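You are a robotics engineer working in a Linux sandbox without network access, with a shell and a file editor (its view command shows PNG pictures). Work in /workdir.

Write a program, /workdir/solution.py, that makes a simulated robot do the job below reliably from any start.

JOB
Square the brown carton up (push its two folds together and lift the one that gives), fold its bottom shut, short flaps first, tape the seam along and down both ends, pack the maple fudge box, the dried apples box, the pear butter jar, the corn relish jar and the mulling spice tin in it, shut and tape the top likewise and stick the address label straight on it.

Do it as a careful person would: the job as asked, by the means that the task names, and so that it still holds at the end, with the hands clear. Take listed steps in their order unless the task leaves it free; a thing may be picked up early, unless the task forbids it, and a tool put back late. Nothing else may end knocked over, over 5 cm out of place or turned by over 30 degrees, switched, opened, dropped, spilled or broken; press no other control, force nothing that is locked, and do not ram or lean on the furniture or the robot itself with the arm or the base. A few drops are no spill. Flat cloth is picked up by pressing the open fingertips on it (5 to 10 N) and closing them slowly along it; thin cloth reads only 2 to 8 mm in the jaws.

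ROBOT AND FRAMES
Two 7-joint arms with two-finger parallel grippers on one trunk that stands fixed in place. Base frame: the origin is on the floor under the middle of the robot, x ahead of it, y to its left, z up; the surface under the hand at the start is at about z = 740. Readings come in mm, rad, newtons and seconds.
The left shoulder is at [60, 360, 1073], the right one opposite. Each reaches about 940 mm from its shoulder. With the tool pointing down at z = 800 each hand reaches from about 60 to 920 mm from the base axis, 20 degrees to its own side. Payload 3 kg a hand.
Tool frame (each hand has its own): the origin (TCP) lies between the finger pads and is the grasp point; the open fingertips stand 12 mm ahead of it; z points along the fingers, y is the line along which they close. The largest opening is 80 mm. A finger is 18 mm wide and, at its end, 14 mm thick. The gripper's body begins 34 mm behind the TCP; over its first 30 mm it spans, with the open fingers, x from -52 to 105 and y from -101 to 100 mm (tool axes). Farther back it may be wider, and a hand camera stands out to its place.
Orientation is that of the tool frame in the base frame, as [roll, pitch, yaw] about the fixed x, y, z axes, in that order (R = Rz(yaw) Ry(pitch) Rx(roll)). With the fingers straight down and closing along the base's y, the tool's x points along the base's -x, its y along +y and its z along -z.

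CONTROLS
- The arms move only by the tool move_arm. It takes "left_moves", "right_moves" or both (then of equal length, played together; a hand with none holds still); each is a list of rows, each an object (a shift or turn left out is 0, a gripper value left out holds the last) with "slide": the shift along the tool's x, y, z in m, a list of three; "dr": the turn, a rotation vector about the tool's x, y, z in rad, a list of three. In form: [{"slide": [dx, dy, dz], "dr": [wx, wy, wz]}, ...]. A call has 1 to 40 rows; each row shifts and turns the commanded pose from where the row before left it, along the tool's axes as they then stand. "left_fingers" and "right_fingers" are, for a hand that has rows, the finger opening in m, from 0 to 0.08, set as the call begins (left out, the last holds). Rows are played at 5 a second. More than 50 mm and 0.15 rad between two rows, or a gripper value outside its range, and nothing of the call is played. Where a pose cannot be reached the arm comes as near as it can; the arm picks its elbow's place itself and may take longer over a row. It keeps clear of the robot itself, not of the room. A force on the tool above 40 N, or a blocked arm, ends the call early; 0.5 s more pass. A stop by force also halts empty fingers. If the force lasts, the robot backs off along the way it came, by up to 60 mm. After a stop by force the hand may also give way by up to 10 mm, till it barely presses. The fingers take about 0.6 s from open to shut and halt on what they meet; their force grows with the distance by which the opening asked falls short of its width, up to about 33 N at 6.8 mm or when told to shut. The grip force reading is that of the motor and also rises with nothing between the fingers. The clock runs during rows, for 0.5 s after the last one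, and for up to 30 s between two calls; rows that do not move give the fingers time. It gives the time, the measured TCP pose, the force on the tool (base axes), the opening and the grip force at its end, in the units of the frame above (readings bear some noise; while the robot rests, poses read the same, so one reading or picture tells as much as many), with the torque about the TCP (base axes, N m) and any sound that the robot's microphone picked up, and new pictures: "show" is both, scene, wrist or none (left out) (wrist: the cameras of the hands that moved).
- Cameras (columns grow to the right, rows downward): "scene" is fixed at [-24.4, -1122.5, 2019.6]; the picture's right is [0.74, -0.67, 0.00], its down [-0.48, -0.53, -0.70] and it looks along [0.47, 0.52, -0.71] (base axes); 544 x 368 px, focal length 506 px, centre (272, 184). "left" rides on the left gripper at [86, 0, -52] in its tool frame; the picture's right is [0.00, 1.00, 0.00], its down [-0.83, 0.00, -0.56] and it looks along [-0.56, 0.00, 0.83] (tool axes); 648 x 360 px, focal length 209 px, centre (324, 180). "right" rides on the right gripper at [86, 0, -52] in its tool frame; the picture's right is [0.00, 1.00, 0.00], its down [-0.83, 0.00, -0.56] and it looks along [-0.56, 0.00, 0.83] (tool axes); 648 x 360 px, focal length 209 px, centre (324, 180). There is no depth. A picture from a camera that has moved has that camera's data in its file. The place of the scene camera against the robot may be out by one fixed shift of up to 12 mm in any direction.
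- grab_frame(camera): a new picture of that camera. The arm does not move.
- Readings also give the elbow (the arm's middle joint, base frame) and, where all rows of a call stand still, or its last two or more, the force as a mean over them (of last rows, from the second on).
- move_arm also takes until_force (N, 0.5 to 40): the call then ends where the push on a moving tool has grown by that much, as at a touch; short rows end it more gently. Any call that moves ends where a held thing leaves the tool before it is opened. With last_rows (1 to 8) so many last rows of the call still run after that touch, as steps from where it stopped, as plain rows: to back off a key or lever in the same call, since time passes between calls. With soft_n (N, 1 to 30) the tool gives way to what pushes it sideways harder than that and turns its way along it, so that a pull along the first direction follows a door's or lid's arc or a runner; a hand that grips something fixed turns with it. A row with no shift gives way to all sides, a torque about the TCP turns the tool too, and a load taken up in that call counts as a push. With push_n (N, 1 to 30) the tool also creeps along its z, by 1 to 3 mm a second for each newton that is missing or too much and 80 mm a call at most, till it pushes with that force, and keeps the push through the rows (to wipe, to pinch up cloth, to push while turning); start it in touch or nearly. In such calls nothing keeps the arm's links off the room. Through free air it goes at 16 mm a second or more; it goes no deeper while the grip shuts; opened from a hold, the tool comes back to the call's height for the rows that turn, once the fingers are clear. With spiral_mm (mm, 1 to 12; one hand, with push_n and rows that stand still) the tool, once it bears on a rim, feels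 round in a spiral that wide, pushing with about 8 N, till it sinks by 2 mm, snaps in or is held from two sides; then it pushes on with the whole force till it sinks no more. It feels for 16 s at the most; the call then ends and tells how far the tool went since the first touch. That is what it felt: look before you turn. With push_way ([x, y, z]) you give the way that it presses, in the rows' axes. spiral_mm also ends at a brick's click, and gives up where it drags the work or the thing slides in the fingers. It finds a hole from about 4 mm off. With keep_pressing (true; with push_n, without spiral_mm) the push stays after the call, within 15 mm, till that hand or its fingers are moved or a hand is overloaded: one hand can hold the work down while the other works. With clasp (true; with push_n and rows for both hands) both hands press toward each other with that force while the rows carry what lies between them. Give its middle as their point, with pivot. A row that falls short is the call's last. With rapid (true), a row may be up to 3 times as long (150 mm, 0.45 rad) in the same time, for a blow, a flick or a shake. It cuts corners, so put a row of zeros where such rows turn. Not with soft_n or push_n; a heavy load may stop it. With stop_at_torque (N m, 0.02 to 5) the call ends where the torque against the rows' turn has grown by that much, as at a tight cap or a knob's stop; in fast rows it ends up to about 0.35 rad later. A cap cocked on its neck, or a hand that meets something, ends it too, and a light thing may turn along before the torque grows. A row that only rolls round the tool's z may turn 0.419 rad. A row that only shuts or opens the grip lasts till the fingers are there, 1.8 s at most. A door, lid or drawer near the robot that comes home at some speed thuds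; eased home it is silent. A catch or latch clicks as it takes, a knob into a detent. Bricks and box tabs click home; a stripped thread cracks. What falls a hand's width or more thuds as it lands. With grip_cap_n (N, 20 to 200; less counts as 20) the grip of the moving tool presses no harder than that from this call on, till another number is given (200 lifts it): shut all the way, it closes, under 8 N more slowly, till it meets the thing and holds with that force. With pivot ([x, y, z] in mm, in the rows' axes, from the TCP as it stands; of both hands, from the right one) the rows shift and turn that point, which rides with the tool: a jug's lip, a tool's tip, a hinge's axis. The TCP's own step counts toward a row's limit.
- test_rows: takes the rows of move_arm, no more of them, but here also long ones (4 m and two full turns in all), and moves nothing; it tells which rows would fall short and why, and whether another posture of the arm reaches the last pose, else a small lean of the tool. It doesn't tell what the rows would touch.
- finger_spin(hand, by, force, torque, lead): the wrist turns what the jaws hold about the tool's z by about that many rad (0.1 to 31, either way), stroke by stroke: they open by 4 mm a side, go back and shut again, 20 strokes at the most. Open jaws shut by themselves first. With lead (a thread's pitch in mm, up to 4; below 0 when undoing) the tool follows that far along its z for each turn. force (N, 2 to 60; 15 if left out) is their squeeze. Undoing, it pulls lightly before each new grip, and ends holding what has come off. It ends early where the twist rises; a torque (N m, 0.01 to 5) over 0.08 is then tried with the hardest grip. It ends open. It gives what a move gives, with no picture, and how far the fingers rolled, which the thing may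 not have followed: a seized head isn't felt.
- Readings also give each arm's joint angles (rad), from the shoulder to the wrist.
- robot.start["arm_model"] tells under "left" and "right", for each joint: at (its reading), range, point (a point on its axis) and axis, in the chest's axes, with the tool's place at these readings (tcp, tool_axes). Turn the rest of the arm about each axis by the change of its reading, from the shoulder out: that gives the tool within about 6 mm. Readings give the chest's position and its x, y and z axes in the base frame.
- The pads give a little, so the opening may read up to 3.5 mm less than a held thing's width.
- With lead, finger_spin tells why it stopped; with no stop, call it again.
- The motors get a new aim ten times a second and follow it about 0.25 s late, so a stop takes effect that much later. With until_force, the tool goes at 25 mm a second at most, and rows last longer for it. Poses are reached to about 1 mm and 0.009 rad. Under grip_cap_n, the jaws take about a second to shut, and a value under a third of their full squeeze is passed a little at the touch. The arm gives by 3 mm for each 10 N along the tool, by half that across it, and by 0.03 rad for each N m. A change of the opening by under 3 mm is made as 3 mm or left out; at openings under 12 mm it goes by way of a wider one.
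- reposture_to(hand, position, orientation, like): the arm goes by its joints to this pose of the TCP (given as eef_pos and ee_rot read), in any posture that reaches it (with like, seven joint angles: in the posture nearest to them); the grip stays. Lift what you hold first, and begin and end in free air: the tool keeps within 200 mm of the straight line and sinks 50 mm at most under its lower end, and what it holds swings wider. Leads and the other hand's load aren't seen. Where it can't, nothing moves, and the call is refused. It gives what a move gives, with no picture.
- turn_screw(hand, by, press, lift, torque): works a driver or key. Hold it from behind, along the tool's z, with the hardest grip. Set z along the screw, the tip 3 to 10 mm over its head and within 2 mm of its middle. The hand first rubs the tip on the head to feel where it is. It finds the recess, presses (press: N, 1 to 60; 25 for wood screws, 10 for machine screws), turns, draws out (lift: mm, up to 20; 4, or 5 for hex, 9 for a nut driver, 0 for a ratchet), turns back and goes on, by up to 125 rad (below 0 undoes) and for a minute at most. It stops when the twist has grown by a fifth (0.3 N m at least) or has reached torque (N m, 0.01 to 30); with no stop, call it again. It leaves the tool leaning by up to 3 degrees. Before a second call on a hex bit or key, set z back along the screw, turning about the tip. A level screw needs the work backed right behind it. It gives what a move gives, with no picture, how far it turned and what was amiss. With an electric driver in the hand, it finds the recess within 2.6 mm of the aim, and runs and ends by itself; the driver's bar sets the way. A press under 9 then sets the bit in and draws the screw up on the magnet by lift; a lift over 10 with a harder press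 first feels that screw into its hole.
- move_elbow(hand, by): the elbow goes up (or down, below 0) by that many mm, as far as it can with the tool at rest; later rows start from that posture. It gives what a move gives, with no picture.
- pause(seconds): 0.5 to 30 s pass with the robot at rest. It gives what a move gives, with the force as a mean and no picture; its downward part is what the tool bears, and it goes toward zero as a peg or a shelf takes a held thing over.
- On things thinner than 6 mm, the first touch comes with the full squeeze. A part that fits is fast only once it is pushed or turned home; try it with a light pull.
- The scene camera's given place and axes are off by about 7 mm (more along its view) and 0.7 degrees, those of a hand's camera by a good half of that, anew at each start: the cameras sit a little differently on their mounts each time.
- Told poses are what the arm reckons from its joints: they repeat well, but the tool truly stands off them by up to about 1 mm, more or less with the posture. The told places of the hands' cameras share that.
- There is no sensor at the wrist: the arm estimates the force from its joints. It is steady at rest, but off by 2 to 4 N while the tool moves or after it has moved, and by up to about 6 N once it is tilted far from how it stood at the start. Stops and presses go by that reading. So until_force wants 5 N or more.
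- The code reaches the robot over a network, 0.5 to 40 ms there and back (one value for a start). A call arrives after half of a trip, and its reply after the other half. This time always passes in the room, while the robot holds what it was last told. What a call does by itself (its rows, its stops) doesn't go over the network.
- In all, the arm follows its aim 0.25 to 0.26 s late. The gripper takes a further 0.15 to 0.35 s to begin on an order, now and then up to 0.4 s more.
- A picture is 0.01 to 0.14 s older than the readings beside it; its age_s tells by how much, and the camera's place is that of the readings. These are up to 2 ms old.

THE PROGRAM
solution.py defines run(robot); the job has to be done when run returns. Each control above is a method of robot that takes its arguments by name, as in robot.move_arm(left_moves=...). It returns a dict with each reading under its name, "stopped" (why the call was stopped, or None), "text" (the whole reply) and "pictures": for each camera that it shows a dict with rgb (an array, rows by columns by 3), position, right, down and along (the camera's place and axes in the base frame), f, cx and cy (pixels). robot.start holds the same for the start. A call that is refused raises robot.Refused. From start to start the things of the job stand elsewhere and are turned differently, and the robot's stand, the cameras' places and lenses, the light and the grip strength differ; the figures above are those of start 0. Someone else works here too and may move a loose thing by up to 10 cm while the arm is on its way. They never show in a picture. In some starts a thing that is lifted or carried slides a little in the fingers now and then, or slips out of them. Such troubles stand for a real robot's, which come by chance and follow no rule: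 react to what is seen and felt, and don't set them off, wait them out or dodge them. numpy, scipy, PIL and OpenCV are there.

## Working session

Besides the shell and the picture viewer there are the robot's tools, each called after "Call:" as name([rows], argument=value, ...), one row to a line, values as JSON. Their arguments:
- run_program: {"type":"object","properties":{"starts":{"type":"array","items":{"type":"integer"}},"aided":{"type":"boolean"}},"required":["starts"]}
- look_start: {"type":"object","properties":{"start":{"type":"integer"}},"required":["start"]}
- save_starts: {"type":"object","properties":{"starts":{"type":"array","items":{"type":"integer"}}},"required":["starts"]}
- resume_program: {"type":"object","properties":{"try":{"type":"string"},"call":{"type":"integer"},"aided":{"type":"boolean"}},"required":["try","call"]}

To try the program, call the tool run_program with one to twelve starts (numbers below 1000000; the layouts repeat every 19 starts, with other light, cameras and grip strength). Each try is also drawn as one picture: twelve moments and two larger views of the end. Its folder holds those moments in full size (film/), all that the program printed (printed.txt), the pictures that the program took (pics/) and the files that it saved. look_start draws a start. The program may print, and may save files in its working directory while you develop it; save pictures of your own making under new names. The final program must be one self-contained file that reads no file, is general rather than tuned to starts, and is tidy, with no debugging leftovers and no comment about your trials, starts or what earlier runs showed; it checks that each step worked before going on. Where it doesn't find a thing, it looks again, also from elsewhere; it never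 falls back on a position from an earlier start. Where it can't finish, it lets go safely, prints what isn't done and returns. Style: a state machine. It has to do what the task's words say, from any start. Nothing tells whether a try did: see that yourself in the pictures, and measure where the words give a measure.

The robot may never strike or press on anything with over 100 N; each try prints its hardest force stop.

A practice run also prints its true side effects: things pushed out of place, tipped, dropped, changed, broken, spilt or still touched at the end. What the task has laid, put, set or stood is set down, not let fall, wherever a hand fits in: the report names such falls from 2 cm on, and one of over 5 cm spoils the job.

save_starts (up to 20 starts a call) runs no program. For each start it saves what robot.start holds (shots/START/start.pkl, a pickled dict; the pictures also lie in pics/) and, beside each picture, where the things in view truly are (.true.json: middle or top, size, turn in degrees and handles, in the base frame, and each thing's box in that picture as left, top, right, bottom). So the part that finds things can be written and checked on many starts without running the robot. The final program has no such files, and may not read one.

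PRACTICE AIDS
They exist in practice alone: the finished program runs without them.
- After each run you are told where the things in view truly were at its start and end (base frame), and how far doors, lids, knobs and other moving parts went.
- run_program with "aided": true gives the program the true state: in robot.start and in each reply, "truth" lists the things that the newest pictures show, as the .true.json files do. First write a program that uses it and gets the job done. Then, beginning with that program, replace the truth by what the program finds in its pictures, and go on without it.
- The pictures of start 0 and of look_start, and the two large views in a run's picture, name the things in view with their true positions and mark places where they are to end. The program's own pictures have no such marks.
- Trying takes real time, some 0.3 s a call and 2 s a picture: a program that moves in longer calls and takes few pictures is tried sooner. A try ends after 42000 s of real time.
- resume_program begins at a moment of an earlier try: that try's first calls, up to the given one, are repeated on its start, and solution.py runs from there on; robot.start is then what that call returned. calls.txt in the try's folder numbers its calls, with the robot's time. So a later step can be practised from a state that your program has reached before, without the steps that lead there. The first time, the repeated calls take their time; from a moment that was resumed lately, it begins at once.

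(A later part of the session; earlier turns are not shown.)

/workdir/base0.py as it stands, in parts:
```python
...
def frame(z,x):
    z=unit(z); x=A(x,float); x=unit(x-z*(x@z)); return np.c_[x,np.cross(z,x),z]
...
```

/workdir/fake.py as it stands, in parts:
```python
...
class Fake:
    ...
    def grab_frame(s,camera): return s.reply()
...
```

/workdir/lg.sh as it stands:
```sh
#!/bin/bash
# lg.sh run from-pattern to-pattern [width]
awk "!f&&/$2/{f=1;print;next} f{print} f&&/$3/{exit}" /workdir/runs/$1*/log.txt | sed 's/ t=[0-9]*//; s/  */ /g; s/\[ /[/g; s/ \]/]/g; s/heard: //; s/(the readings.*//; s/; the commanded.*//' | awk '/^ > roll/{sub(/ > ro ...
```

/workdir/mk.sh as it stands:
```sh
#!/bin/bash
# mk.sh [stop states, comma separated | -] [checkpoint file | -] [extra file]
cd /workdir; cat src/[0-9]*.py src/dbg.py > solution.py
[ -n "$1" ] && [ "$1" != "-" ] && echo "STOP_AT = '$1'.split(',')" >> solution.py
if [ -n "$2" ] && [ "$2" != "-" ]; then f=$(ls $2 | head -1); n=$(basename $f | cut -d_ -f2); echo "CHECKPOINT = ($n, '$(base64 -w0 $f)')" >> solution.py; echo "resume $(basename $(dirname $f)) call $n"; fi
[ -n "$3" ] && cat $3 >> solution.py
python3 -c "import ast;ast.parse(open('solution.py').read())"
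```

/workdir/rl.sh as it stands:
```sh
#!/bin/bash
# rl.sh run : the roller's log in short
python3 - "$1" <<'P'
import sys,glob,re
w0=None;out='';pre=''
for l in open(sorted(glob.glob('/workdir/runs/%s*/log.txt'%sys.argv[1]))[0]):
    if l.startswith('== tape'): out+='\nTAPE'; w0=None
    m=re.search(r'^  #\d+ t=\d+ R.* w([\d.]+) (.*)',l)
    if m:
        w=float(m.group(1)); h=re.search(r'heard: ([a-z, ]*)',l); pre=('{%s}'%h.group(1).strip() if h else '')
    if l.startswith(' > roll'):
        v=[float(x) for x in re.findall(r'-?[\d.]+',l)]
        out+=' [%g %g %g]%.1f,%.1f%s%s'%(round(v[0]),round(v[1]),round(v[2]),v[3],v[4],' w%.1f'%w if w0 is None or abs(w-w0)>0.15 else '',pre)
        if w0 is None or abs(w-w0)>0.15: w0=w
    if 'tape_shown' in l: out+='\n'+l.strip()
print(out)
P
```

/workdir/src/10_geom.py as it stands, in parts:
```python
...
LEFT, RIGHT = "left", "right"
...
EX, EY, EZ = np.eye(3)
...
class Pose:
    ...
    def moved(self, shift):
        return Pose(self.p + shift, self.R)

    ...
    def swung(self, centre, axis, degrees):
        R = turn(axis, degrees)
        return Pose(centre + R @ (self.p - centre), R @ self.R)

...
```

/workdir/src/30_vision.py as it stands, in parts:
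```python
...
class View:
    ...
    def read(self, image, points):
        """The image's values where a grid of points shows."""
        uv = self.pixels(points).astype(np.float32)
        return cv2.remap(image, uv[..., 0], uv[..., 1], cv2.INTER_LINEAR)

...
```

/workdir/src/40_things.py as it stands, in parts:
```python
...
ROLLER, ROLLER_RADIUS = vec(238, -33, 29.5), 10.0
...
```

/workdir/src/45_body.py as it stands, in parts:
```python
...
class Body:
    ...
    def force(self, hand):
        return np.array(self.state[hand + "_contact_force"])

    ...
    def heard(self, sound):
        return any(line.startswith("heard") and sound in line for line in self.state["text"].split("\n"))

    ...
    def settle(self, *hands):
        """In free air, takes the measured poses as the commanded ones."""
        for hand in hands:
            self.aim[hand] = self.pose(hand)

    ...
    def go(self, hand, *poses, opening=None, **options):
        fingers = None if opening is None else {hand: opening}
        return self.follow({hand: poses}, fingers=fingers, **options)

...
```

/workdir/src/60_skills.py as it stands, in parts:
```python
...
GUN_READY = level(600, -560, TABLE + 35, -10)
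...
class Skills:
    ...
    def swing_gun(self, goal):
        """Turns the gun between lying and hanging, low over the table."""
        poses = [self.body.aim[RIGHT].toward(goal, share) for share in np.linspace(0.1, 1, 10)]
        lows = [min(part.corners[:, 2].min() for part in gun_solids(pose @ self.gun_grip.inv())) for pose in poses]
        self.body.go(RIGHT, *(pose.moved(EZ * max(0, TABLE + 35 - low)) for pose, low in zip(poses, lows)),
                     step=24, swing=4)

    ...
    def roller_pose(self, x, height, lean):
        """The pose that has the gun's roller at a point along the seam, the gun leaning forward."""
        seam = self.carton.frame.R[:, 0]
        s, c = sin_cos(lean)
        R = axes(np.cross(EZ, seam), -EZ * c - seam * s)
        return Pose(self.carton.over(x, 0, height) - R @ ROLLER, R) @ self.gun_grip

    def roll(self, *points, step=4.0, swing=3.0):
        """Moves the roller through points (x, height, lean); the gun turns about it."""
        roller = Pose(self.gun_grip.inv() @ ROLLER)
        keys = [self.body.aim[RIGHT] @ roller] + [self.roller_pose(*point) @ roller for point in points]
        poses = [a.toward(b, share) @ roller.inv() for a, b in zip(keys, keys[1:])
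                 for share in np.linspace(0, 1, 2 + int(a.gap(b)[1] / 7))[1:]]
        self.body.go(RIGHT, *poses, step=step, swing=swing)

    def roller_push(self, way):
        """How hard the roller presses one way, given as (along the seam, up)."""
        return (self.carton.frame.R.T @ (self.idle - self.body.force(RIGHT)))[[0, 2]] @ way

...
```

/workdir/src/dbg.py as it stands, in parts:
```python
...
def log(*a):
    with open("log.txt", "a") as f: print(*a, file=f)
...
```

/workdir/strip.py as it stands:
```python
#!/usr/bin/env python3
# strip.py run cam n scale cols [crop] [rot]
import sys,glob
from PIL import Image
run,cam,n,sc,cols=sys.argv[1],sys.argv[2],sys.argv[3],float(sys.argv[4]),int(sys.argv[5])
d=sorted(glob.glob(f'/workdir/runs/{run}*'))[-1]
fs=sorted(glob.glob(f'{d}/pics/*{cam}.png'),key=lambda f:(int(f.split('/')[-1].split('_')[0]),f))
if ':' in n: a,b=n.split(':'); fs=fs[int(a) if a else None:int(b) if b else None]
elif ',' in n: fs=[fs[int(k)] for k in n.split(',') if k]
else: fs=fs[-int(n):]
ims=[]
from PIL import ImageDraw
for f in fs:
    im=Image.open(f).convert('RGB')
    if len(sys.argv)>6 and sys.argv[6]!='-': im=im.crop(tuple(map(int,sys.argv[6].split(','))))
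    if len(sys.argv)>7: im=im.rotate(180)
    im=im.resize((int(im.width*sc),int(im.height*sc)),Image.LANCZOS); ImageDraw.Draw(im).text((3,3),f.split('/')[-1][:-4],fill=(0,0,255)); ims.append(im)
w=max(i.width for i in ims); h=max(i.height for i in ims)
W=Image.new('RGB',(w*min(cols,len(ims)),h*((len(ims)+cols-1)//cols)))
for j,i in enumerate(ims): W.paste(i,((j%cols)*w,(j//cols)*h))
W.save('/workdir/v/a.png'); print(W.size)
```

View /workdir/runs/081_start46/film.png

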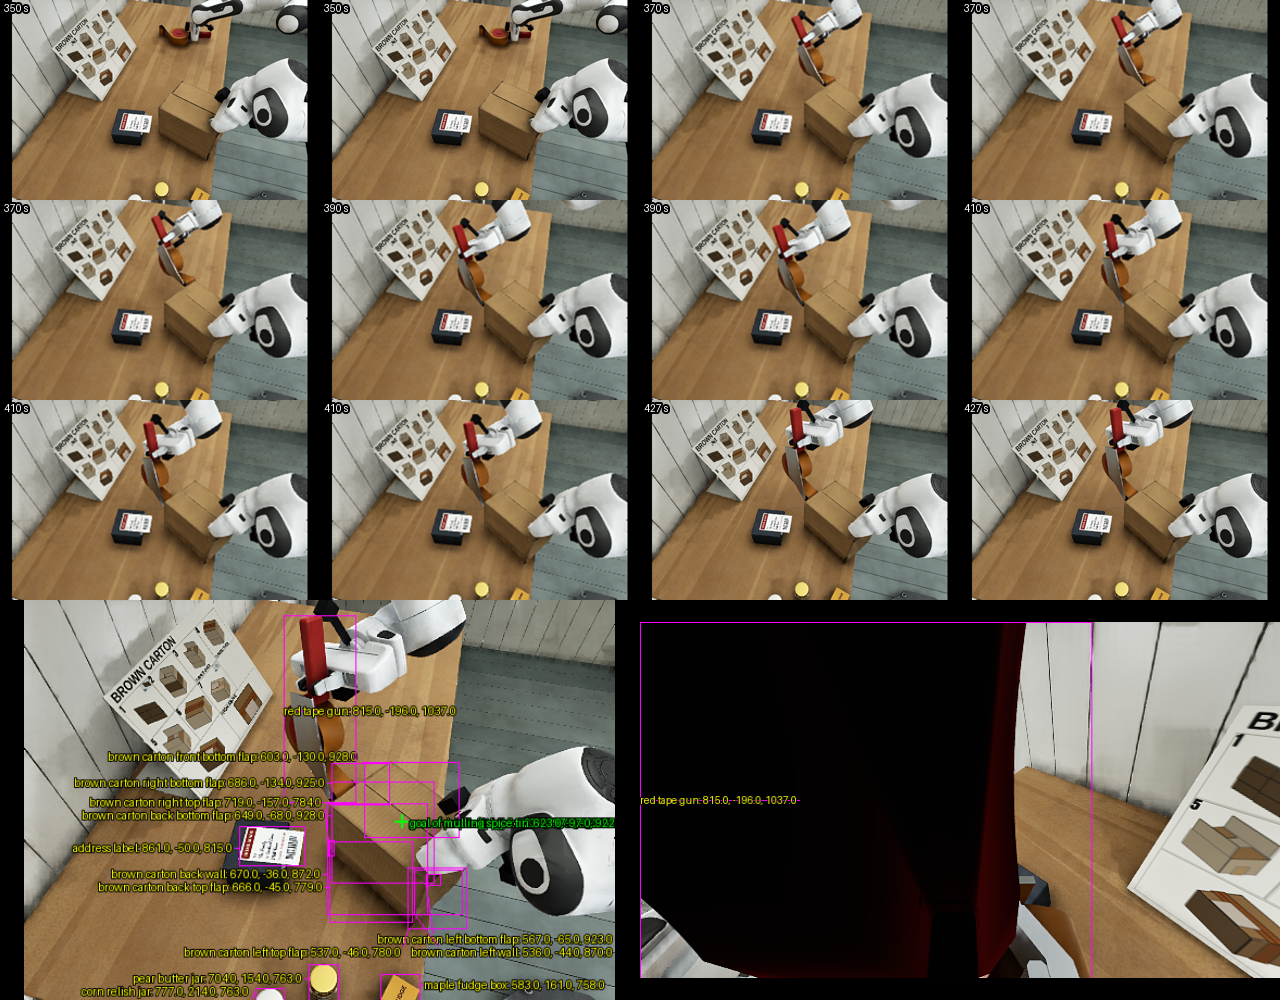

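```bash
cd /workdir; python3 - <<'E'
import glob,re
for f in sorted(glob.glob('runs/0[4-7]*/log.txt')):
    L=open(f).read().split('\n'); last=''; cur=None
    for l in L:
        if 'see_carton' in l: last=re.sub(r'\s+',' ',l)[-120:]
        if l.startswith('=='):
            if cur: print(f[5:17],cur[0],'rips',cur[1],'snap',cur[2],cur[3]); cur=None
            if l.startswith('== tape'): cur=[l.split()[2],0,0,last[last.find('sk'):]]
        elif cur: cur[1]+=l.count('rip,')+l.count('rip ')+l.endswith('rip'); cur[2]+=l.count('snap')
    if cur: print(f[5:17],cur[0],'rips',cur[1],'snap',cur[2],cur[3])
E
./lg.sh 077_start46 '== long_flaps' '== fetch_gun' 200;  ./lg.sh 067_start46 '== long_flaps' '== fetch_gun' 200
```

```text
060_start9/l #158 rips 0 snap 0 sk88 [85 90 90 90] true [ 3.6 76.3 131. ] yaw+0 tilt90 fb86 ft0 kb90 kw92 lb89 lw87 rb89 sc0.49 2.5s
061_start9/l #158 rips 6 snap 2 
062_start40/ #134 rips 0 snap 0 sk88 [85 90 88 90] true [ 4.6 76.6 131. ] yaw+0 tilt90 fb87 ft0 kb90 kw92 lb89 lw87 rb89 rw87 sc0.51 2.2s
062_start42/ #153 rips 16 snap 1 sk88 [84 90 89 90] true [ 3.3 76.1 131. ] yaw+0 tilt90 fb87 ft0 kb90 kt1 kw92 lb89 lw87 rb89 rw87 sc0.56 2.2s
062_start44/ #149 rips 5 snap 2 sk87 [84 90 89 90] true [ 2.2 77.1 131. ] yaw+1 tilt90 fb86 ft0 kb90 kt1 kw92 lb89 lt1 lw87 rb89 rw87 sc0.55 2.2s
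062_start46/ #164 rips 11 snap 2 sk88 [86 90 90 90] true [ 2.8 76.2 131. ] yaw-0 tilt90 fb88 ft0 kb90 kw92 lb89 lw87 rb89 rw87 sc0.55 2.2s
062_start48/ #170 rips 0 snap 0 sk88 [85 90 89 90] true [ 2.9 76.1 131. ] yaw+0 tilt90 fb87 ft0 kb90 kw92 lb89 lw87 rb89 sc0.52 2.3s
062_start50/ #168 rips 0 snap 0 sk88 [87 90 92 90] true [ 2. 78.5 131. ] yaw+0 tilt90 fb88 ft0 kb90 kw92 lb89 lw87 rb89 rw87 sc0.56 2.2s
065_start42/ #350 rips 13 snap 2 sk92 [90 90 92 90] true [-3.6 77.5 57. ] yaw-0 tilt90 fb90 ft90 kb90 kt90 kw92 lb89 lt90 rb89 rt90 rw87 sc0.62 2.2s
067_start42/ #158 rips 17 snap 1 sk88 [88 90 90 90] true [ 2.3 77.2 131. ] yaw-0 tilt90 fb89 ft0 kb90 kt1 kw92 lb89 lw87 rb89 rw87 sc0.58 2.5s
067_start46/ #157 rips 11 snap 2 sk88 [86 90 89 90] true [ 3.3 77.2 131. ] yaw+0 tilt90 fb88 ft0 kb90 kw92 lb89 lw87 rb89 rw87 sc0.54 2.5s
067_start46/ #251 rips 13 snap 1 sk88 [87 90 90 90] true [ 2.1 77.6 131. ] yaw+1 tilt90 fb89 kb90 kw92 lb89 lw87 rb89 rw87 sc0.49 2.7s
069_start46/ #157 rips 0 snap 0 
070_start46/ #157 rips 5 snap 1 
071_start46/ #157 rips 0 snap 0 
072_start46/ #157 rips 15 snap 0 
073_start46/ #157 rips 13 snap 2 
074_start46/ #157 rips 15 snap 1 
077_start42/ #154 rips 4 snap 0 sk88 [87 90 91 90] true [ 3.5 76.7 131. ] yaw+0 tilt90 fb88 ft0 kb90 kt1 kw92 lb89 lw87 rb89 rw87 sc0.53 2.4s
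077_start43/ #156 rips 15 snap 1 sk88 [87 90 91 90] true [ 3.3 76.4 131. ] yaw+0 tilt90 fb88 ft-1 kb90 kw92 lb89 lw87 rb89 sc0.57 2.2s
077_start43/ #383 rips 17 snap 2 sk93 [90 90 92 90] true [-5. 77.7 57. ] yaw-1 tilt90 fb90 ft89 kt90 kw92 lt89 rb89 rt89 rw87 sc0.60 2.6s
077_start44/ #161 rips 1 snap 0 sk88 [84 90 89 90] true [ 2.2 75.4 131. ] yaw-0 tilt90 fb86 ft0 kb90 kt1 kw92 lb89 lt1 lw87 rb89 rw87 sc0.55 2.3s
077_start44/ #230 rips 3 snap 0 sk88 [63 90 63 90] true [ 4.5 75.2 131. ] yaw-0 tilt90 fb64 ft0 kb63 kw92 lb92 lt1 lw87 rb89 rw87 sc0.59 2.2s
077_start44/ #300 rips 3 snap 0 sk88 [64 90 64 90] true [ 2.6 76. 131. ] yaw-0 tilt90 fb64 ft1 kb64 kw90 lb93 lt1 lw89 rb88 rw89 sc0.59 2.2s
077_start44/ #373 rips 2 snap 0 sk88 [64 90 64 90] true [ 2. 76.2 131. ] yaw-0 tilt90 fb65 ft4 kb64 kw90 lb93 lt1 lw89 rb88 rw89 sc0.57 2.9s
077_start44/ #442 rips 2 snap 0 sk88 [63 90 63 90] true [ 1.9 75.8 131. ] yaw-1 tilt90 fb64 ft4 kb63 kw90 lb92 lt1 lw89 rb88 rw89 sc0.56 2.7s
077_start44/ #510 rips 3 snap 0 sk88 [64 90 63 90] true [ 2.9 75. 131. ] yaw-0 tilt90 fb64 ft3 kb64 kw90 lb92 lt1 lw89 rb88 rw89 sc0.56 2.7s
077_start46/ #165 rips 0 snap 0 sk88 [86 90 89 90] true [ 2.8 76. 131. ] yaw+0 tilt90 fb88 ft0 kb90 kw92 lb89 lw87 rb89 rw87 sc0.54 2.4s

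== long_flaps #140
 #141 L[649 -62 1050] e[-0.3 -0.6 -0.1] F[-0.2 -1.3 -3.] w80.0 R[599 -322 1038] e[-0.1 -0.2 1.] F[1.7 -1.6 -1.3] w70.0 
 >#143 see_carton [636.9 -101.9] 163.2 sk88 [0 55 0 56] true [4.2 75.5 131.] yaw-0 tilt90 kb0 kt1 kw93 lb55 lw86 rb56 rw86 sc0.49 2.1s
 #144 R[632 -220 1004] e[1.2 0.6 0.1] F[3.1 -0.2 -0.5] w70.0 
 #145 L[649 -61 995] e[0. 0.3 0.2] F[-0.3 -1.3 -0.4] w80.0 
 #146 L[650 -61 935] e[0.9 0.6 1.9] F[-0.7 0.1 6.1] w79.6 
 #147 R[651 -154 939] e[1.1 0.8 5.] F[1.8 -1.1 10.5] w70.1 
 #148 L[649 -62 1060] e[0. 0.2 0.1] F[-1.1 -2. -0.6] w80.0 
 #149 L[597 -26 1002] e[0. 0.4 0.1] F[1.4 0.1 -1.9] w80.0 
 #150 L[576 -93 945] e[-1.1 -1.7 3.4] F[-1.5 -2.5 6.] w79.4 
 #151 R[629 -224 942] e[-0.1 0.6 -0.6] F[2.4 -0.2 -0.2] w70.0 
 #152 L[577 -93 944] e[-0.9 -1.4 9.7] F[-3.6 0.7 15.6] w79.4 
 #153 R[727 -254 1058] e[0.4 0.8 -0.4] F[0.5 0.3 -1.2] w80.0 
 >#155 see_carton [646.5 -102.7] 161.8 sk88 [86 90 89 90] true [2.8 76. 131.] yaw+0 tilt90 fb88 ft0 kb90 kw92 lb89 lw87 rb89 rw87 sc0.54 2.4s
 #156 R[540 -480 1059] e[-0.3 0.1 -1.3] F[-0.3 0.8 -0.7] w80.0 
 #157 repose R[540 -480 1060] e[0.2 0.3 1.3] F[-0.9 0.2 -1.] w80.0 
 (68 s)
== fetch_gun #157


== long_flaps #132
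 #133 L[650 -61 1050] e[-0.2 0.4 0.3] F[-0.5 -1.9 -2.7] w80.0 R[599 -322 1038] e[-0.5 0.7 0.1] F[1.9 -1.3 -1.4] w70.0 
 >#135 see_carton [636.9 -102.] 163.0 sk88 [0 55 0 56] true [4. 75.4 131.] yaw+0 tilt90 fb0 kb0 kt0 kw93 lb55 lw86 rb56 rw86 sc0.48 2.3s
 #136 R[630 -220 1004] e[0.1 0.7 0.] F[2.7 -0.6 -0.8] w70.0 
 #137 L[649 -61 996] e[-0.1 0.6 0.6] F[-0.2 -2. -1.3] w80.0 
 #138 L[650 -62 935] e[0.4 0.1 2.1] F[-1. 0.4 5.] w79.4 
 #139 R[650 -154 939] e[-0. 0.7 5.1] F[1.4 -0.5 10.6] w70.0 
 #140 L[649 -62 1060] e[0.2 0.1 -0.2] F[-0.2 -0.2 -2.4] w80.0 
 #141 L[597 -26 1002] e[-0.2 0.3 -0.4] F[1.2 -0.5 -2.3] w80.0 
 #142 L[577 -93 945] e[-0.9 -1.3 3.4] F[0.2 -4.7 4.9] w79.4 
 #143 R[628 -225 942] e[-0.7 -0.1 -0.5] F[2.8 -0.6 -0.8] w70.0 
 #144 L[577 -93 944] e[-1. -1.4 9.7] F[-1.8 -1.8 14.9] w79.4 
 #145 R[727 -254 1058] e[0.5 1. 0.5] F[0.2 0.6 -0.8] w80.0 
 >#147 see_carton [647.2 -103.6] 161.8 sk88 [86 90 89 90] true [3.3 77.2 131.] yaw+0 tilt90 fb88 ft0 kb90 kw92 lb89 lw87 rb89 rw87 sc0.54 2.5s
 #148 R[539 -480 1059] e[-1.2 -0.3 -0.9] F[0.5 0.6 -0.3] w80.0 
 #149 repose R[539 -480 1060] e[0.4 0.5 1.4] F[1.1 0.7 -1.] w80.0 
 (60 s)
== fetch_gun #149
```

```bash
cd /workdir; for r in 062_start40 062_start48 062_start50 069_start46; do echo "### $r"; cat runs/$r/printed.txt | head -3; ./lg.sh $r '== tape' '== (recover|stow)' 110 | sed 's/R\[[^]]*\]//' | head -24; done; cat runs/077_start46/calls.txt | sed -n '160,175p' | tr '\n' ';'; ls runs/077_start46 | grep -v ck_
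```

```text
### 062_start40
tape: the tape gun does not stay in the jaws
Not done: tape the bottom; pack the goods; fold the top shut; tape the top; stick the label on
ended after give_up #214 t=420

== tape #134
 #135  e[-0.6 0.1 0.7] F[0.6 1.3 0.5] w79.9 
 #136 repose  e[0.7 -0.3 -0.5] F[0.1 0.4 0.2] w79.9 
 #137  e[-0.7 -0.1 -0.4] F[0.1 0. 0.7] w55.0 
 >#138 see_gun [741.5 -639.8] 20.6 true [0.4 -0.4 29.] yaw+0 tilt0 sc0.80 0.6s
 #139  e[0.8 0.4 -0.1] F[-1.3 0.6 0.6] w55.0 
 >#140 see_gun [740.2 -640.6] 20.7 true [1.9 -0. 29.] yaw+0 tilt0 sc0.80 0.7s
 #141  e[-0.1 0.1 -0.3] F[0.2 0. 1.5] w55.0 
 #142  e[0.3 -0. 0.2] F[0.2 -0.5 1.] w22.0 
 >#143 handle [1. -0.2] true [45.4 -0.1 0.8] yaw+0 tilt0
 #144  e[0.1 0.3 -0.9] F[-0.5 -0.4 -3.2] w22.0 
 >#145 handle [-15. 7.9] true [45.4 -0.6 -6.2] yaw+0 tilt9
 #146  e[-0.6 -0.2 -0.8] F[-1.3 0.1 -1.7] w22.0 
 #147  e[0.8 -1.3 10.] F[-0.6 -0.9 2.5] w22.0 stopped in row 6 (right hand): the force on the t
 #148  e[-1. 0.5 -0.3] F[0.3 -1.3 0.8] w55.0 
 #149  e[-0.6 1.6 -0.4] F[0. -1. -0.2] w55.0 
 #150  e[-0.1 2. -0.1] F[0.9 -0.3 1.5] w55.0 
 >#151 see_gun [756.5 -635.6] 20.2 true [1.7 0.1 29.] yaw+1 tilt0 sc0.80 0.7s
 #152  e[-0.3 -0. -0.3] F[0. 0.2 -0.3] w55.0 
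 >#153 see_gun [754.8 -636.9] 20.4 true [3.7 0.7 29.] yaw+1 tilt0 sc0.80 0.7s
 #154  e[0.2 -0.4 0.] F[-0.2 -0.3 1.4] w55.0 
 #155  e[0.1 0.5 0.1] F[-2.6 1.1 8.3] w22.0 
 >#156 handle [-13.5 1.7] true [44.6 0.2 0.5] yaw-0 tilt0
### 062_start48
tape: a move was cut short: out of reach
Not done: tape the bottom; pack the goods; fold the top shut; tape the top; stick the label on
ended after give_up #173 t=383

== tape #170
 #171  e[-0.3 -0.4 -0.5] F[-0.1 1.3 -0.2] w80.1 
 #172 repose  e[0.3 0.1 0.5] F[-0.3 0.7 0.1] w80.1 
 #173  e[-10.2 6.7 3.7] F[-1.9 0.7 -2.1] w54.9 right hand out of reach, approached as far as th
 (16 s)
== give_up #173
 (0 s)

### 062_start50
tape: the tape gun does not stay in the jaws
Not done: tape the bottom; pack the goods; fold the top shut; tape the top; stick the label on
ended after give_up #262 t=523

== tape #168
 #169  e[-1.1 0.7 0.7] F[0.1 1.2 0.4] w79.9 
 #170 repose  e[0.9 -0.9 -0.6] F[-0.6 0.5 0.7] w79.9 
 #171  e[0. 0.5 0.4] F[-1.1 -0.4 -0.1] w55.1 
 >#172 see_gun [726.6 -614.9] 25.3 true [0.7 0.6 29.] yaw+1 tilt0 sc0.79 0.6s
 #173  e[0.8 0.2 0.4] F[0. 0.3 1.] w55.1 
 >#174 see_gun [726.2 -615.3] 25.4 true [1.3 0.8 29.] yaw+1 tilt0 sc0.79 0.6s
 #175  e[-0.7 0.2 -0.1] F[-0.3 0.1 2.7] w55.1 
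 #176  e[-0.2 0.7 -0.1] F[-1.7 0.4 4.1] w21.8 
 >#177 handle [10.5 -0.1] true [45.9 -0.2 0.4] yaw-1 tilt0
 #178  e[0.1 0.2 -1.] F[0.4 -0.4 -3.5] w21.8 
 >#179 handle [-11.5 0.2] true [46.4 -0.6 0.4] yaw-1 tilt0
 #180  e[-0.6 0. -1.] F[-1. 0.4 -1.] w21.8 
 #181  e[-0.5 0.2 1.3] F[-0.1 -0.8 1.7] w21.8 
 #182  e[-0.7 0.4 -0.6] F[0. -0.4 2.5] w55.1 
 #183  e[-0.4 -0.2 -0.6] F[0.9 -0.6 -0.3] w55.1 
 #184  e[0.5 -0.3 -0.2] F[0.6 0.1 0.2] w55.1 
 >#185 see_gun [747.9 -604.9] 25.1 true [-0.9 0.3 29.] yaw-0 tilt0 sc0.79 0.7s
 #186  e[0. 0.6 -0.1] F[0. 0.3 1.3] w55.1 
 >#187 see_gun [745.9 -605.7] 24.9 true [1.3 0.1 29.] yaw+0 tilt0 sc0.79 0.7s
 #188  e[-1.1 -0. -0.6] F[0.4 -0.5 2.8] w55.1 
 #189  e[-0.2 -0.2 -1.1] F[1.1 0.2 1.] w21.8 
 >#190 handle [-8. 1.4] true [45.1 0.4 -0.6] yaw+1 tilt0
### 069_start46
tape: the roller does not meet the carton
ended #176 t=379

== tape #157
 #158  e[0.2 0.5 0.7] F[0.4 0. -5.9] w22.0 
 #159  e[0.5 0.3 0.] F[3. 0.1 -5.7] w22.0 
 #160  e[1.4 0.2 1.] F[4.1 -1. -4.7] w22.0 > [-140 -52 -22] lag [2.2 -0.5] M0.30
 #161  e[-0.7 -0.3 -0.1] F[1.5 -0.1 -4.8] w22.0 > [-126. -52. -22.] lag [-1.5 -0.5] M0.01
 #162  e[-0.3 -0.4 -0.3] F[2.3 0.1 -4.8] w22.0 > [-123. -52. -22.] lag [-0.4 0.1] M0.05
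 #163  e[0.2 -0.9 0.7] F[3.9 -0.7 -4.8] w22.0 > [-120. -52. -22.] lag [1.2 -0.3] M0.26
 #164  e[0.7 -0.8 0.1] F[6.3 -2.9 -5.4] w22.0 > [-117. -52. -22.] lag [3.8 1.6] M0.64
 #165  e[1.2 -1.6 -0.2] F[7.1 -3.8 -5.6] w22.1 > [-114. -52. -22.] lag [5. 2.3] M0.75
 #166  e[0.7 -1.3 -0.3] F[6.7 -3. -6.5] w22.6 > [-111. -52. -22.] lag [4.1 2.1] M0.73
 #167  e[1.4 -1.5 0.6] F[6.4 -3.2 -6.] w22.7 > [-108. -52. -22.] lag [5.2 1.5] M0.78
 #168  e[1.3 -1.6 0.5] F[6.7 -2.8 -6.2] w23.0 > [-105. -52. -22.] lag [5.4 1.8] M0.69
 #169  e[0.8 -1.6 -0.4] F[6.2 -2.9 -6.3] w23.4 > [-102. -52. -22.] lag [5. 2.7] M0.75
 #170  e[1.5 -1.2 1.] F[6.4 -2.9 -5.8] w23.8 > [-99. -52. -22.] lag [5.5 1.3] M0.79
 #171  e[1.7 -1.4 0.5] F[6.7 -3.3 -5.7] w24.0 > [-96. -52. -22.] lag [6.1 2.] M0.93
 #172  e[1.6 -1.4 0.3] F[6.5 -2.9 -6.6] w24.2 > [-93. -52. -22.] lag [6. 2.2] M0.92
 #173  e[1.6 -1.4 0.1] F[7. -2.5 -5.3] w24.7 > [-90. -52. -22.] lag [6. 2.4] M0.96
 #174  e[1.5 -0.9 0.7] F[6.7 -2.3 -6.2] w25.1 > [-87. -52. -22.] lag [5.7 1.8] M0.94
 #175  e[1.4 -1. 0.5] F[6.5 -2.6 -5.2] w25.4 > [-84. -52. -22.] lag [5.9 2.1] M0.91
 #176  e[1.3 -1.1 0.8] F[6.9 -2.7 -5.8] w25.8 > [-81. -52. -22.] lag [6. 1.8] M0.96
 (64 s)

160 341.9 s move_arm;161 341.9 s grab_frame;162 346.4 s move_arm;163 348.6 s move_arm;164 350.1 s move_arm;165 352.3 s move_arm;166 355.8 s move_arm;167 364.4 s move_arm;168 366.5 s move_arm;169 367.6 s move_arm;170 368.5 s move_arm;171 369.2 s move_arm;172 370.7 s move_arm;173 371.5 s move_arm;174 372.4 s move_arm;175 373.1 s move_arm;calls.txt
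film
film.png
log.txt
pics
printed.txt
seen.bin
solution.py
```

```bash
cd /workdir; for r in 067_start46 070_start46 073_start46; do echo "### $r"; ./lg.sh $r '== tape' '== (recover|stow)' 150 | grep -v "^ #[0-9]* L" | sed 's/R\[[^]]*\] e\[[^]]*\]//; s/lag.*//; s/push.*//; s/\.\([ ]\)/\1/g' | awk 'NR>4' | tr -d '\n' | sed 's/ #[0-9]*//g; s/  */ /g'| cut -c1-2300; echo; done
```

```text
### 067_start46
 F[3.4 -0.5 -4.4] w22.0 > [-140 -52 -22] F[3.5 -1.8 -5.] w22.0 > [-124 -52 -22.] F[2.7 -1.5 -5.4] w22.0 > [-121 -52 -22.] F[5.5 -1.4 -4.9] w22.0 > [-118 -52 -22.] F[7 -1.2 -5.3] w22.1 > [-115 -52 -22.] F[6.9 -1.6 -4.7] w22.3 rip> [-112 -52 -22.] F[7.4 -2 -5.4] w22.6 > [-109 -52 -22.] F[8.8 -2 -4.9] w22.7 > [-106 -52 -22.] F[8.4 -2.6 -5.8] w23.2 > [-103 -52 -22.] F[8.5 -2.3 -5.9] w23.3 > [-100 -52 -22.] F[8.4 -0.7 -5.7] w23.6 rip, rip> [-96.5 2 -22.] F[7.8 -1.4 -5.6] w23.6 > [-96.5 6 -22.] F[7.1 -1.4 -2.5] w23.6 rip> [-96.5 10 -22.] F[5.3 -0.7 -3.7] w23.6 > [-96.5 14 -22.] F[2 -0.7 -5.4] w22.0 > [-86.5 20 -10.] F[1.9 -0.6 -2.5] w22.0 > [-86.5 14 -10.] F[4.2 -0.9 2.] w22.0 snap, rip, rip> [11.8 6.7 -10.] F[3.6 -0.1 1.6] w22.1 rip, rip> [53.8 6.7 0.] F[4 -1.6 5.4] w22.0 rip, rip> [78.8 5.6 8.] F[3.7 -0.9 3.9] w22.0 rip> [98.8 5.3 14.] F[3.4 -0.3 -5.8] w22.0 > [115.8 5.2 20.] F[2.4 -1.1 -3.8] w22.0 > [137.8 -12 55.] F[1.6 -1.4 -4.4] w22.0 > [131.8 -12 55.] F[1.2 -0.7 -4.8] w22.0 > [128.8 -12 55.] F[2.2 -0.9 -4.7] w22.0 > [125.8 -12 55.] F[1.5 -0.7 -5.1] w22.0 > [122.8 -12 55.] F[1.1 -0.5 -4.6] w22.0 > [119.8 -12 55.] F[1.1 0.3 -4.1] w22.0 > [116.8 -12 55.] F[-0.4 1.2 -3.5] w22.2 > [113.8 -12 55.] F[0.1 1.3 -3.7] w22.6 > [110.8 -12 55.] F[-0.1 1.1 -4.] w22.7 > [107.8 -12 55.] F[-0.8 1.1 -5.4] w23.0 > [105.5 -56 55.] F[-2 0.8 -4.9] w23.2 snap> [105.5 -56 44.] (156 s)== stow_gun

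### 070_start46
 F[3.1 -1.9 -5.5] w22.0 > [-140 -52 -22] F[1.5 0.6 -4.4] w22.0 > [-126 -52 -22.] F[2.7 -0.3 -4.8] w22.0 > [-123 -52 -22.] F[2.7 -0.4 -4.7] w22.0 > [-120 -52 -22.] F[4.5 -1.4 -5.3] w22.0 > [-117 -52 -22.] F[7 -2.2 -4.9] w22.1 rip> [-114 -52 -22.] F[8.6 -2.9 -6.] w22.4 > [-107 -52 -22.] F[8.3 -2.5 -7.1] w22.6 > [-107 -48 -22.] F[6.9 -2 -6.1] w22.6 > [-107 -44 -22.] F[7.2 -1.6 -6.2] w22.6 > [-107 -40 -22.] F[7.5 -1.2 -5.1] w22.6 > [-107 -36 -22.] F[7.2 -1.1 -5.4] w22.6 rip> [-107 -32 -22.] F[6.9 -0.7 -5.9] w22.6 > [-107 -28 -22.] F[7.7 -1.2 -6.4] w22.6 > [-107 -24 -22.] F[7 -1.1 -6.7] w22.6 > [-107 -20 -22.] F[6.8 -1.1 -6.3] w22.6 > [-107 -16 -22.] F[7.1 -1.2 -5.4] w22.6 rip> [-107 -12 -22.] F[6.5 -1.8 -5.4] w22.6 > [-107 -8 -22.] F[5.9 -1.8 -3.5] w22.6 > [-107 2 -22.] F[3.9 -1.5 -2.5] w22.6 rip> [-107 5 -22.] F[8 -2.3 -2.5] w22.6 > [-99 8 -10.] F[8.2 -1.7 -1.9] w22.7 > [-99 5 -10.] F[8.8 -2.4 2.8] w22.7 > [-99 2 -10.] F[13.3 -1.6 7.3] w23.6 > [-86 2.1 -10.] F[10.1 -1.7 -5.5] w28.1 rip> [-51 3.4 -10.] F[15.6 -5.9 -4.2] w33.8 > [-3.3 6.7 -10.] F[2.4 -0.8 -4.9] w22.0 > [38.7 6.7 0.] F[3.9 -0.6 -5.6] w22.0 > [63.7 4.6 8.] F[3 -1 -5.1] w22.0 > [83.7 3.1 14.] F[2.1 -0.5 -5.6] w22.0 > [100.7 1.1 20.] F[2.8 -0.4 -4.7] w22.0 F[2.8 -0.6 -5.7] w22.0 > [125.7 -9 86.] F[3.1 0.2 -4.9] w22.0 > [121.7 -9 86.] F[3.7 0 -4.6] w22.0 > [118.7 -9 86.] F[2.9 0.3 -4.6] w22.0 > [115.7 -9 86.] F[3.3 -0.1 -4.8] w22.0 > [112.7 -9 86.] F[3.1 -0.4 -4.7] w22.0 > [109.7 -9 86.] F[2 -0.4 -5.3] w22.0 > [106.7 -9 86.] F[2.7 -0.6 -5.8] w22.0 > [103.7 -9 86.] F[2.5 -0.8 -6.1] w22.0 > [100.7 -9 86.] F[2.6 -1.2 -6.1] w22.0 > [97.7 -9 86.] F[2.4 -1.5 -6.1] w22.0 > [94.7 -9 86.] F[2.5 -1.8 -6.2] w22.0 > [91.7 -9 86.] F[2 -1.5 -6.6] w22.0 > [88.7 -9 86.] F[1.9 -1.9 -6.3] w22.0 > [85.7 -9 86.] F[2.2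 -2.4 -5.5] w22.0 > [82.7 -9 86.] F[2 -1.7 -5.5] w22.0 > [79.7 -9 86.] F[2.4 -1.3 -4.8] w22.0 > [76.7 -9 86.] (160 s)

### 073_start46
 F[3.1 -1.5 -5.2] w22.0 > [-140 -52 -22] F[1.5 0.3 -4.5] w22.0 > [-126 -52 -22.] F[2.4 0 -5.] w22.0 > [-123 -52 -22.] F[2.2 -1 -4.4] w22.0 > [-120 -52 -22.] F[5.1 -2.5 -5.5] w22.0 > [-117 -52 -22.] F[6.6 -3.3 -4.8] w22.1 rip> [-114 -52 -22.] F[8.2 -3.2 -5.6] w22.4 > [-108.7 -52 -22.] F[8.4 -3.1 -5.9] w22.8 > [-104.7 -52 -22.] F[7.6 -2.5 -5.8] w23.2 > [-100.7 -52 -22.] F[7.6 -1 -5.7] w23.3 rip, rip> [-100.7 -8 -22.] F[6.4 -1.7 -5.3] w23.3 > [-100.7 2 -22.] F[4.9 -1.6 -3.2] w23.3 > [-100.7 5 -22.] F[4.3 -1.9 -2.9] w23.3 rip> [-100.7 8 -22.] F[2.8 -0.8 -3.9] w22.0 > [-100.7 14 -18.] F[2.2 -0.8 -5.5] w22.0 > [-99.7 16 -10.] F[2.2 -0.9 -5.3] w22.0 > [-99.7 13 -10.] F[1.9 -1.3 -5.4] w22.0 > [-89.7 11.8 -10.] F[3.2 0.7 -2.4] w22.0 > [-57.7 11.3 -10.] F[2.3 0.8 -2.4] w22.0 snap> [-1.3 6.7 -10.] F[4.5 0.4 1.5] w22.0 rip, rip> [40.7 5.8 0.] F[3.8 -1.7 2.8] w22.0 rip> [65.7 5.2 8.] F[3.4 -0.5 1.9] w22.0 rip> [85.7 5.1 14.] F[2.7 -0.4 2.] w22.0 rip> [100.7 5.1 20.] F[3.6 -0.6 -4.7] w22.0 F[2.3 -0.4 -4.4] w22.0 > [127.7 -8 86.] F[3.5 -1.5 -4.5] w22.0 > [123.7 -8 86.] F[2.5 -0.8 -4.4] w22.0 > [120.7 -8 86.] F[-3.6 1 -4.6] w22.0 rip> [117.7 -8 86.] F[-2.7 0.3 -4.6] w22.0 > [114.7 -8 86.] F[-3 0.9 -3.8] w22.0 > [111.7 -8 86.] F[-1.9 0.9 -3.6] w22.0 > [108.7 -8 86.] F[-4.1 1.9 -3.] w22.0 > [107.7 -12 86.] F[-4.1 1.6 -4.4] w22.0 rip> [107.4 -22 86.] F[-2.5 0.4 -4.5] w22.0 rip> [106.7 -38 86.] F[-2 1.1 -5.3] w22.0 > [105.4 -56 86.] F[-0.2 0.8 -5.5] w22.4 > [102.2 -56 52.] F[0.2 0.4 -5.2] w22.4 snap> [102.2 -56 44.] (176 s)== stow_gun
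```

```bash
cd /workdir; cat > h_start.py <<'E'
def HOOK(job):
    s, body, carton = job, job.body, job.carton
    seam, across, _ = carton.frame.R.T
    body.go(RIGHT, GUN_READY @ s.gun_grip, step=15, swing=4)
    s.swing_gun(s.roller_pose(-90, 40, -10).moved(across * 130))
    s.roll((-90, 40, -10), step=20)
    got = False
    g0 = s.gun_grip
    for tilt in (2, 4, 7, -3, -6):
        log(" > roll [0 0 %d] push 0 0" % (1000 + tilt))
        s.gun_grip = g0.swung(ROLLER, EY, tilt)
        s.roll((-90, 24, -10))
        body.settle(RIGHT); s.idle = body.force(RIGHT)
        for h in range(18, 3, -2):
            s.roll((-90, h, -10))
            got = body.heard("rip")
            if got or s.roller_push((0, -1)) > 8: break
        if not got:
            s.roll((-75, h, -10)); got = body.heard("rip")
        if got: break
        s.roll((-75, 24, -10))
    s.roll((-20, h, -10))
    body.robot.grab_frame(camera=LEFT)
    job.state = None
E
./mk.sh - 'runs/077_start46/ck_165_tape.bin' h_start.py
```

```text
resume 077_start46 call 165
```

Call:
resume_program(try="077_start46", call=165)

```text
start 46: the program ran to its end; ended at 418 s after 53 calls; force stops 0; side effects: parcel back bottom is still touched; parcel front bottom is still touched; parcel gun is still touched; picture: runs/082_start46/film.png
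truly, at the start (base frame, mm): brown carton middle [672.0, -370.0, 742.0], turned -81.0 degrees; maple fudge box middle [706.0, -142.0, 758.0], turned -126.0 degrees; brown carton inside top [623.0, -378.0, 818.0], turned -81.0 degrees; dried apples box middle [745.0, -26.0, 762.0], turned -31.0 degrees; pear butter jar middle [604.0, -150.0, 763.0], turned -89.0 degrees; corn relish jar middle [607.0, -72.0, 763.0], turned 130.0 degrees; mulling spice tin middle [659.0, 67.0, 760.0], turned 158.0 degrees; address label middle [861.0, -50.0, 815.0], turned -81.0 degrees; brown carton left bottom flap middle [579.0, -355.0, 748.0], turned to 0.0 degrees (shut 90.0, open 0.0); brown carton front bottom flap middle [579.0, -385.0, 742.0], turned to 0.0 degrees (shut 90.0, open 0.0); brown carton back bottom flap middle [603.0, -533.0, 751.0], turned to 0.0 degrees (shut 90.0, open 0.0); brown carton left wall middle [667.0, -340.0, 748.0], turned to 2.0 degrees (shut 90.0, open 0.0); brown carton back wall middle [696.0, -518.0, 751.0], turned to 178.0 degrees (shut 90.0, open 0.0); brown carton left top flap middle [756.0, -326.0, 748.0], turned to 0.0 degrees (shut 90.0, open 0.0); brown carton front top flap middle [765.0, -355.0, 742.0], turned to 0.0 degrees (shut 90.0, open 0.0); brown carton back top flap middle [788.0, -503.0, 751.0], turned to 0.0 degrees (shut 90.0, open 0.0)
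truly, at the end (base frame, mm): brown carton middle [620.0, -175.0, 871.0], turned -18.0 degrees; maple fudge box middle [583.0, 161.0, 758.0], turned -107.0 degrees; brown carton inside top [643.0, -101.0, 921.0], turned -18.0 degrees; pear butter jar middle [704.0, 154.0, 763.0], turned -156.0 degrees; corn relish jar middle [777.0, 214.0, 763.0], turned 63.0 degrees; mulling spice tin middle [696.0, 224.0, 760.0], turned 92.0 degrees; address label middle [861.0, -50.0, 815.0], turned -81.0 degrees; brown carton left bottom flap middle [581.0, -83.0, 923.0], turned to 90.0 degrees (shut 90.0, open 0.0); brown carton front bottom flap middle [631.0, -138.0, 928.0], turned to 88.7 degrees (shut 90.0, open 0.0); red tape gun middle [743.0, -106.0, 1070.0], turned 154.0 degrees; brown carton left wall middle [545.0, -70.0, 871.0], turned to 87.4 degrees (shut 90.0, open 0.0); brown carton back bottom flap middle [661.0, -67.0, 927.0], turned to 90.3 degrees (shut 90.0, open 0.0); brown carton back wall middle [673.0, -30.0, 871.0], turned to 92.6 degrees (shut 90.0, open 0.0); brown carton left top flap middle [545.0, -70.0, 781.0], turned to 0.0 degrees (shut 90.0, open 0.0); brown carton back top flap middle [673.0, -31.0, 778.0], turned to 1.7 degrees (shut 90.0, open 0.0); label feeder middle [887.0, -46.0, 777.0], turned -81.0 degrees
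truly, parts that move: brown carton left bottom flap turns from 90 (shut) to 0 (open) degrees: 0 at the start, 0 to 90 on the way, 90 at the end; brown carton front bottom flap turns from 90 (shut) to 0 (open) degrees: 0 at the start, 0 to 88.7 on the way, 88.7 at the end; brown carton back bottom flap turns from 90 (shut) to 0 (open) degrees: 0 at the start, 0 to 90.3 on the way, 90.3 at the end; brown carton left wall turns from 90 (shut) to 0 (open) degrees: 2 at the start, 2 to 87.4 on the way, 87.4 at the end; brown carton back wall turns from 90 (shut) to 0 (open) degrees: 178 at the start, 92.6 to 178 on the way, 92.6 at the end; brown carton left top flap turns from 90 (shut) to 0 (open) degrees: 0 at the start, 0 to 0 on the way, 0 at the end; brown carton front top flap turns from 90 (shut) to 0 (open) degrees: 0 at the start, 0 to 0 on the way, 0 at the end; brown carton back top flap turns from 90 (shut) to 0 (open) degrees: 0 at the start, 0 to 1.8 on the way, 1.7 at the end
ended #218 t=418
```

```bash
cd /workdir; ./rl.sh 082;  python3 strip.py 082 left 1 3 1 224,200,524,360 r
```

```text
 [-90 40 -10]3.8,-4.5 w22.0 [0 0 1002]0.0,0.0 [-90 24 -10]1.9,-5.5 [-90 18 -10]0.7,0.7 [-90 16 -10]0.8,0.7 [-90 14 -10]1.3,0.4 [-90 12 -10]1.4,0.0 [-90 10 -10]2.0,2.9 [-90 8 -10]2.0,6.5 [-90 6 -10]2.6,9.5 [-75 6 -10]2.5,10.1 [-75 24 -10]0.8,0.3 [0 0 1004]0.0,0.0 [-90 24 -10]-0.1,-0.4 [-90 18 -10]0.0,1.0 [-90 16 -10]0.5,0.8 [-90 14 -10]0.6,1.5 [-90 12 -10]0.7,1.3 [-90 10 -10]-0.0,2.7 [-90 8 -10]0.7,7.4 [-90 6 -10]1.2,10.7 [-75 6 -10]2.0,10.7 [-75 24 -10]0.3,1.1 [0 0 1007]0.0,0.0 [-90 24 -10]0.8,0.6 [-90 18 -10]0.4,0.9 [-90 16 -10]-0.6,0.9 [-90 14 -10]-0.3,1.1 [-90 12 -10]-1.1,1.0 [-90 10 -10]-1.0,0.8 [-90 8 -10]0.0,6.0 [-90 6 -10]1.6,10.6 [-75 6 -10]1.9,8.9 [-75 24 -10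]0.1,0.1 [0 0 997]0.0,0.0 [-90 24 -10]-0.5,-0.8 [-90 18 -10]0.0,1.2 [-90 16 -10]0.3,1.4 [-90 14 -10]0.2,1.6 [-90 12 -10]0.6,1.4 [-90 10 -10]1.1,6.5 [-90 8 -10]1.5,10.7 [-75 8 -10]2.5,11.0 [-75 24 -10]0.2,-0.2 [0 0 994]0.0,0.0 [-90 24 -10]0.1,0.7 [-90 18 -10]-0.1,-0.2 [-90 16 -10]-0.1,0.1 [-90 14 -10]0.3,0.5 [-90 12 -10]0.2,3.4 [-90 10 -10]1.0,7.4 [-90 8 -10]1.4,11.0 [-75 8 -10]1.4,9.8 [-75 24 -10]-0.3,-0.4 [-20 8 -10]1.9,11.0
(900, 480)
```

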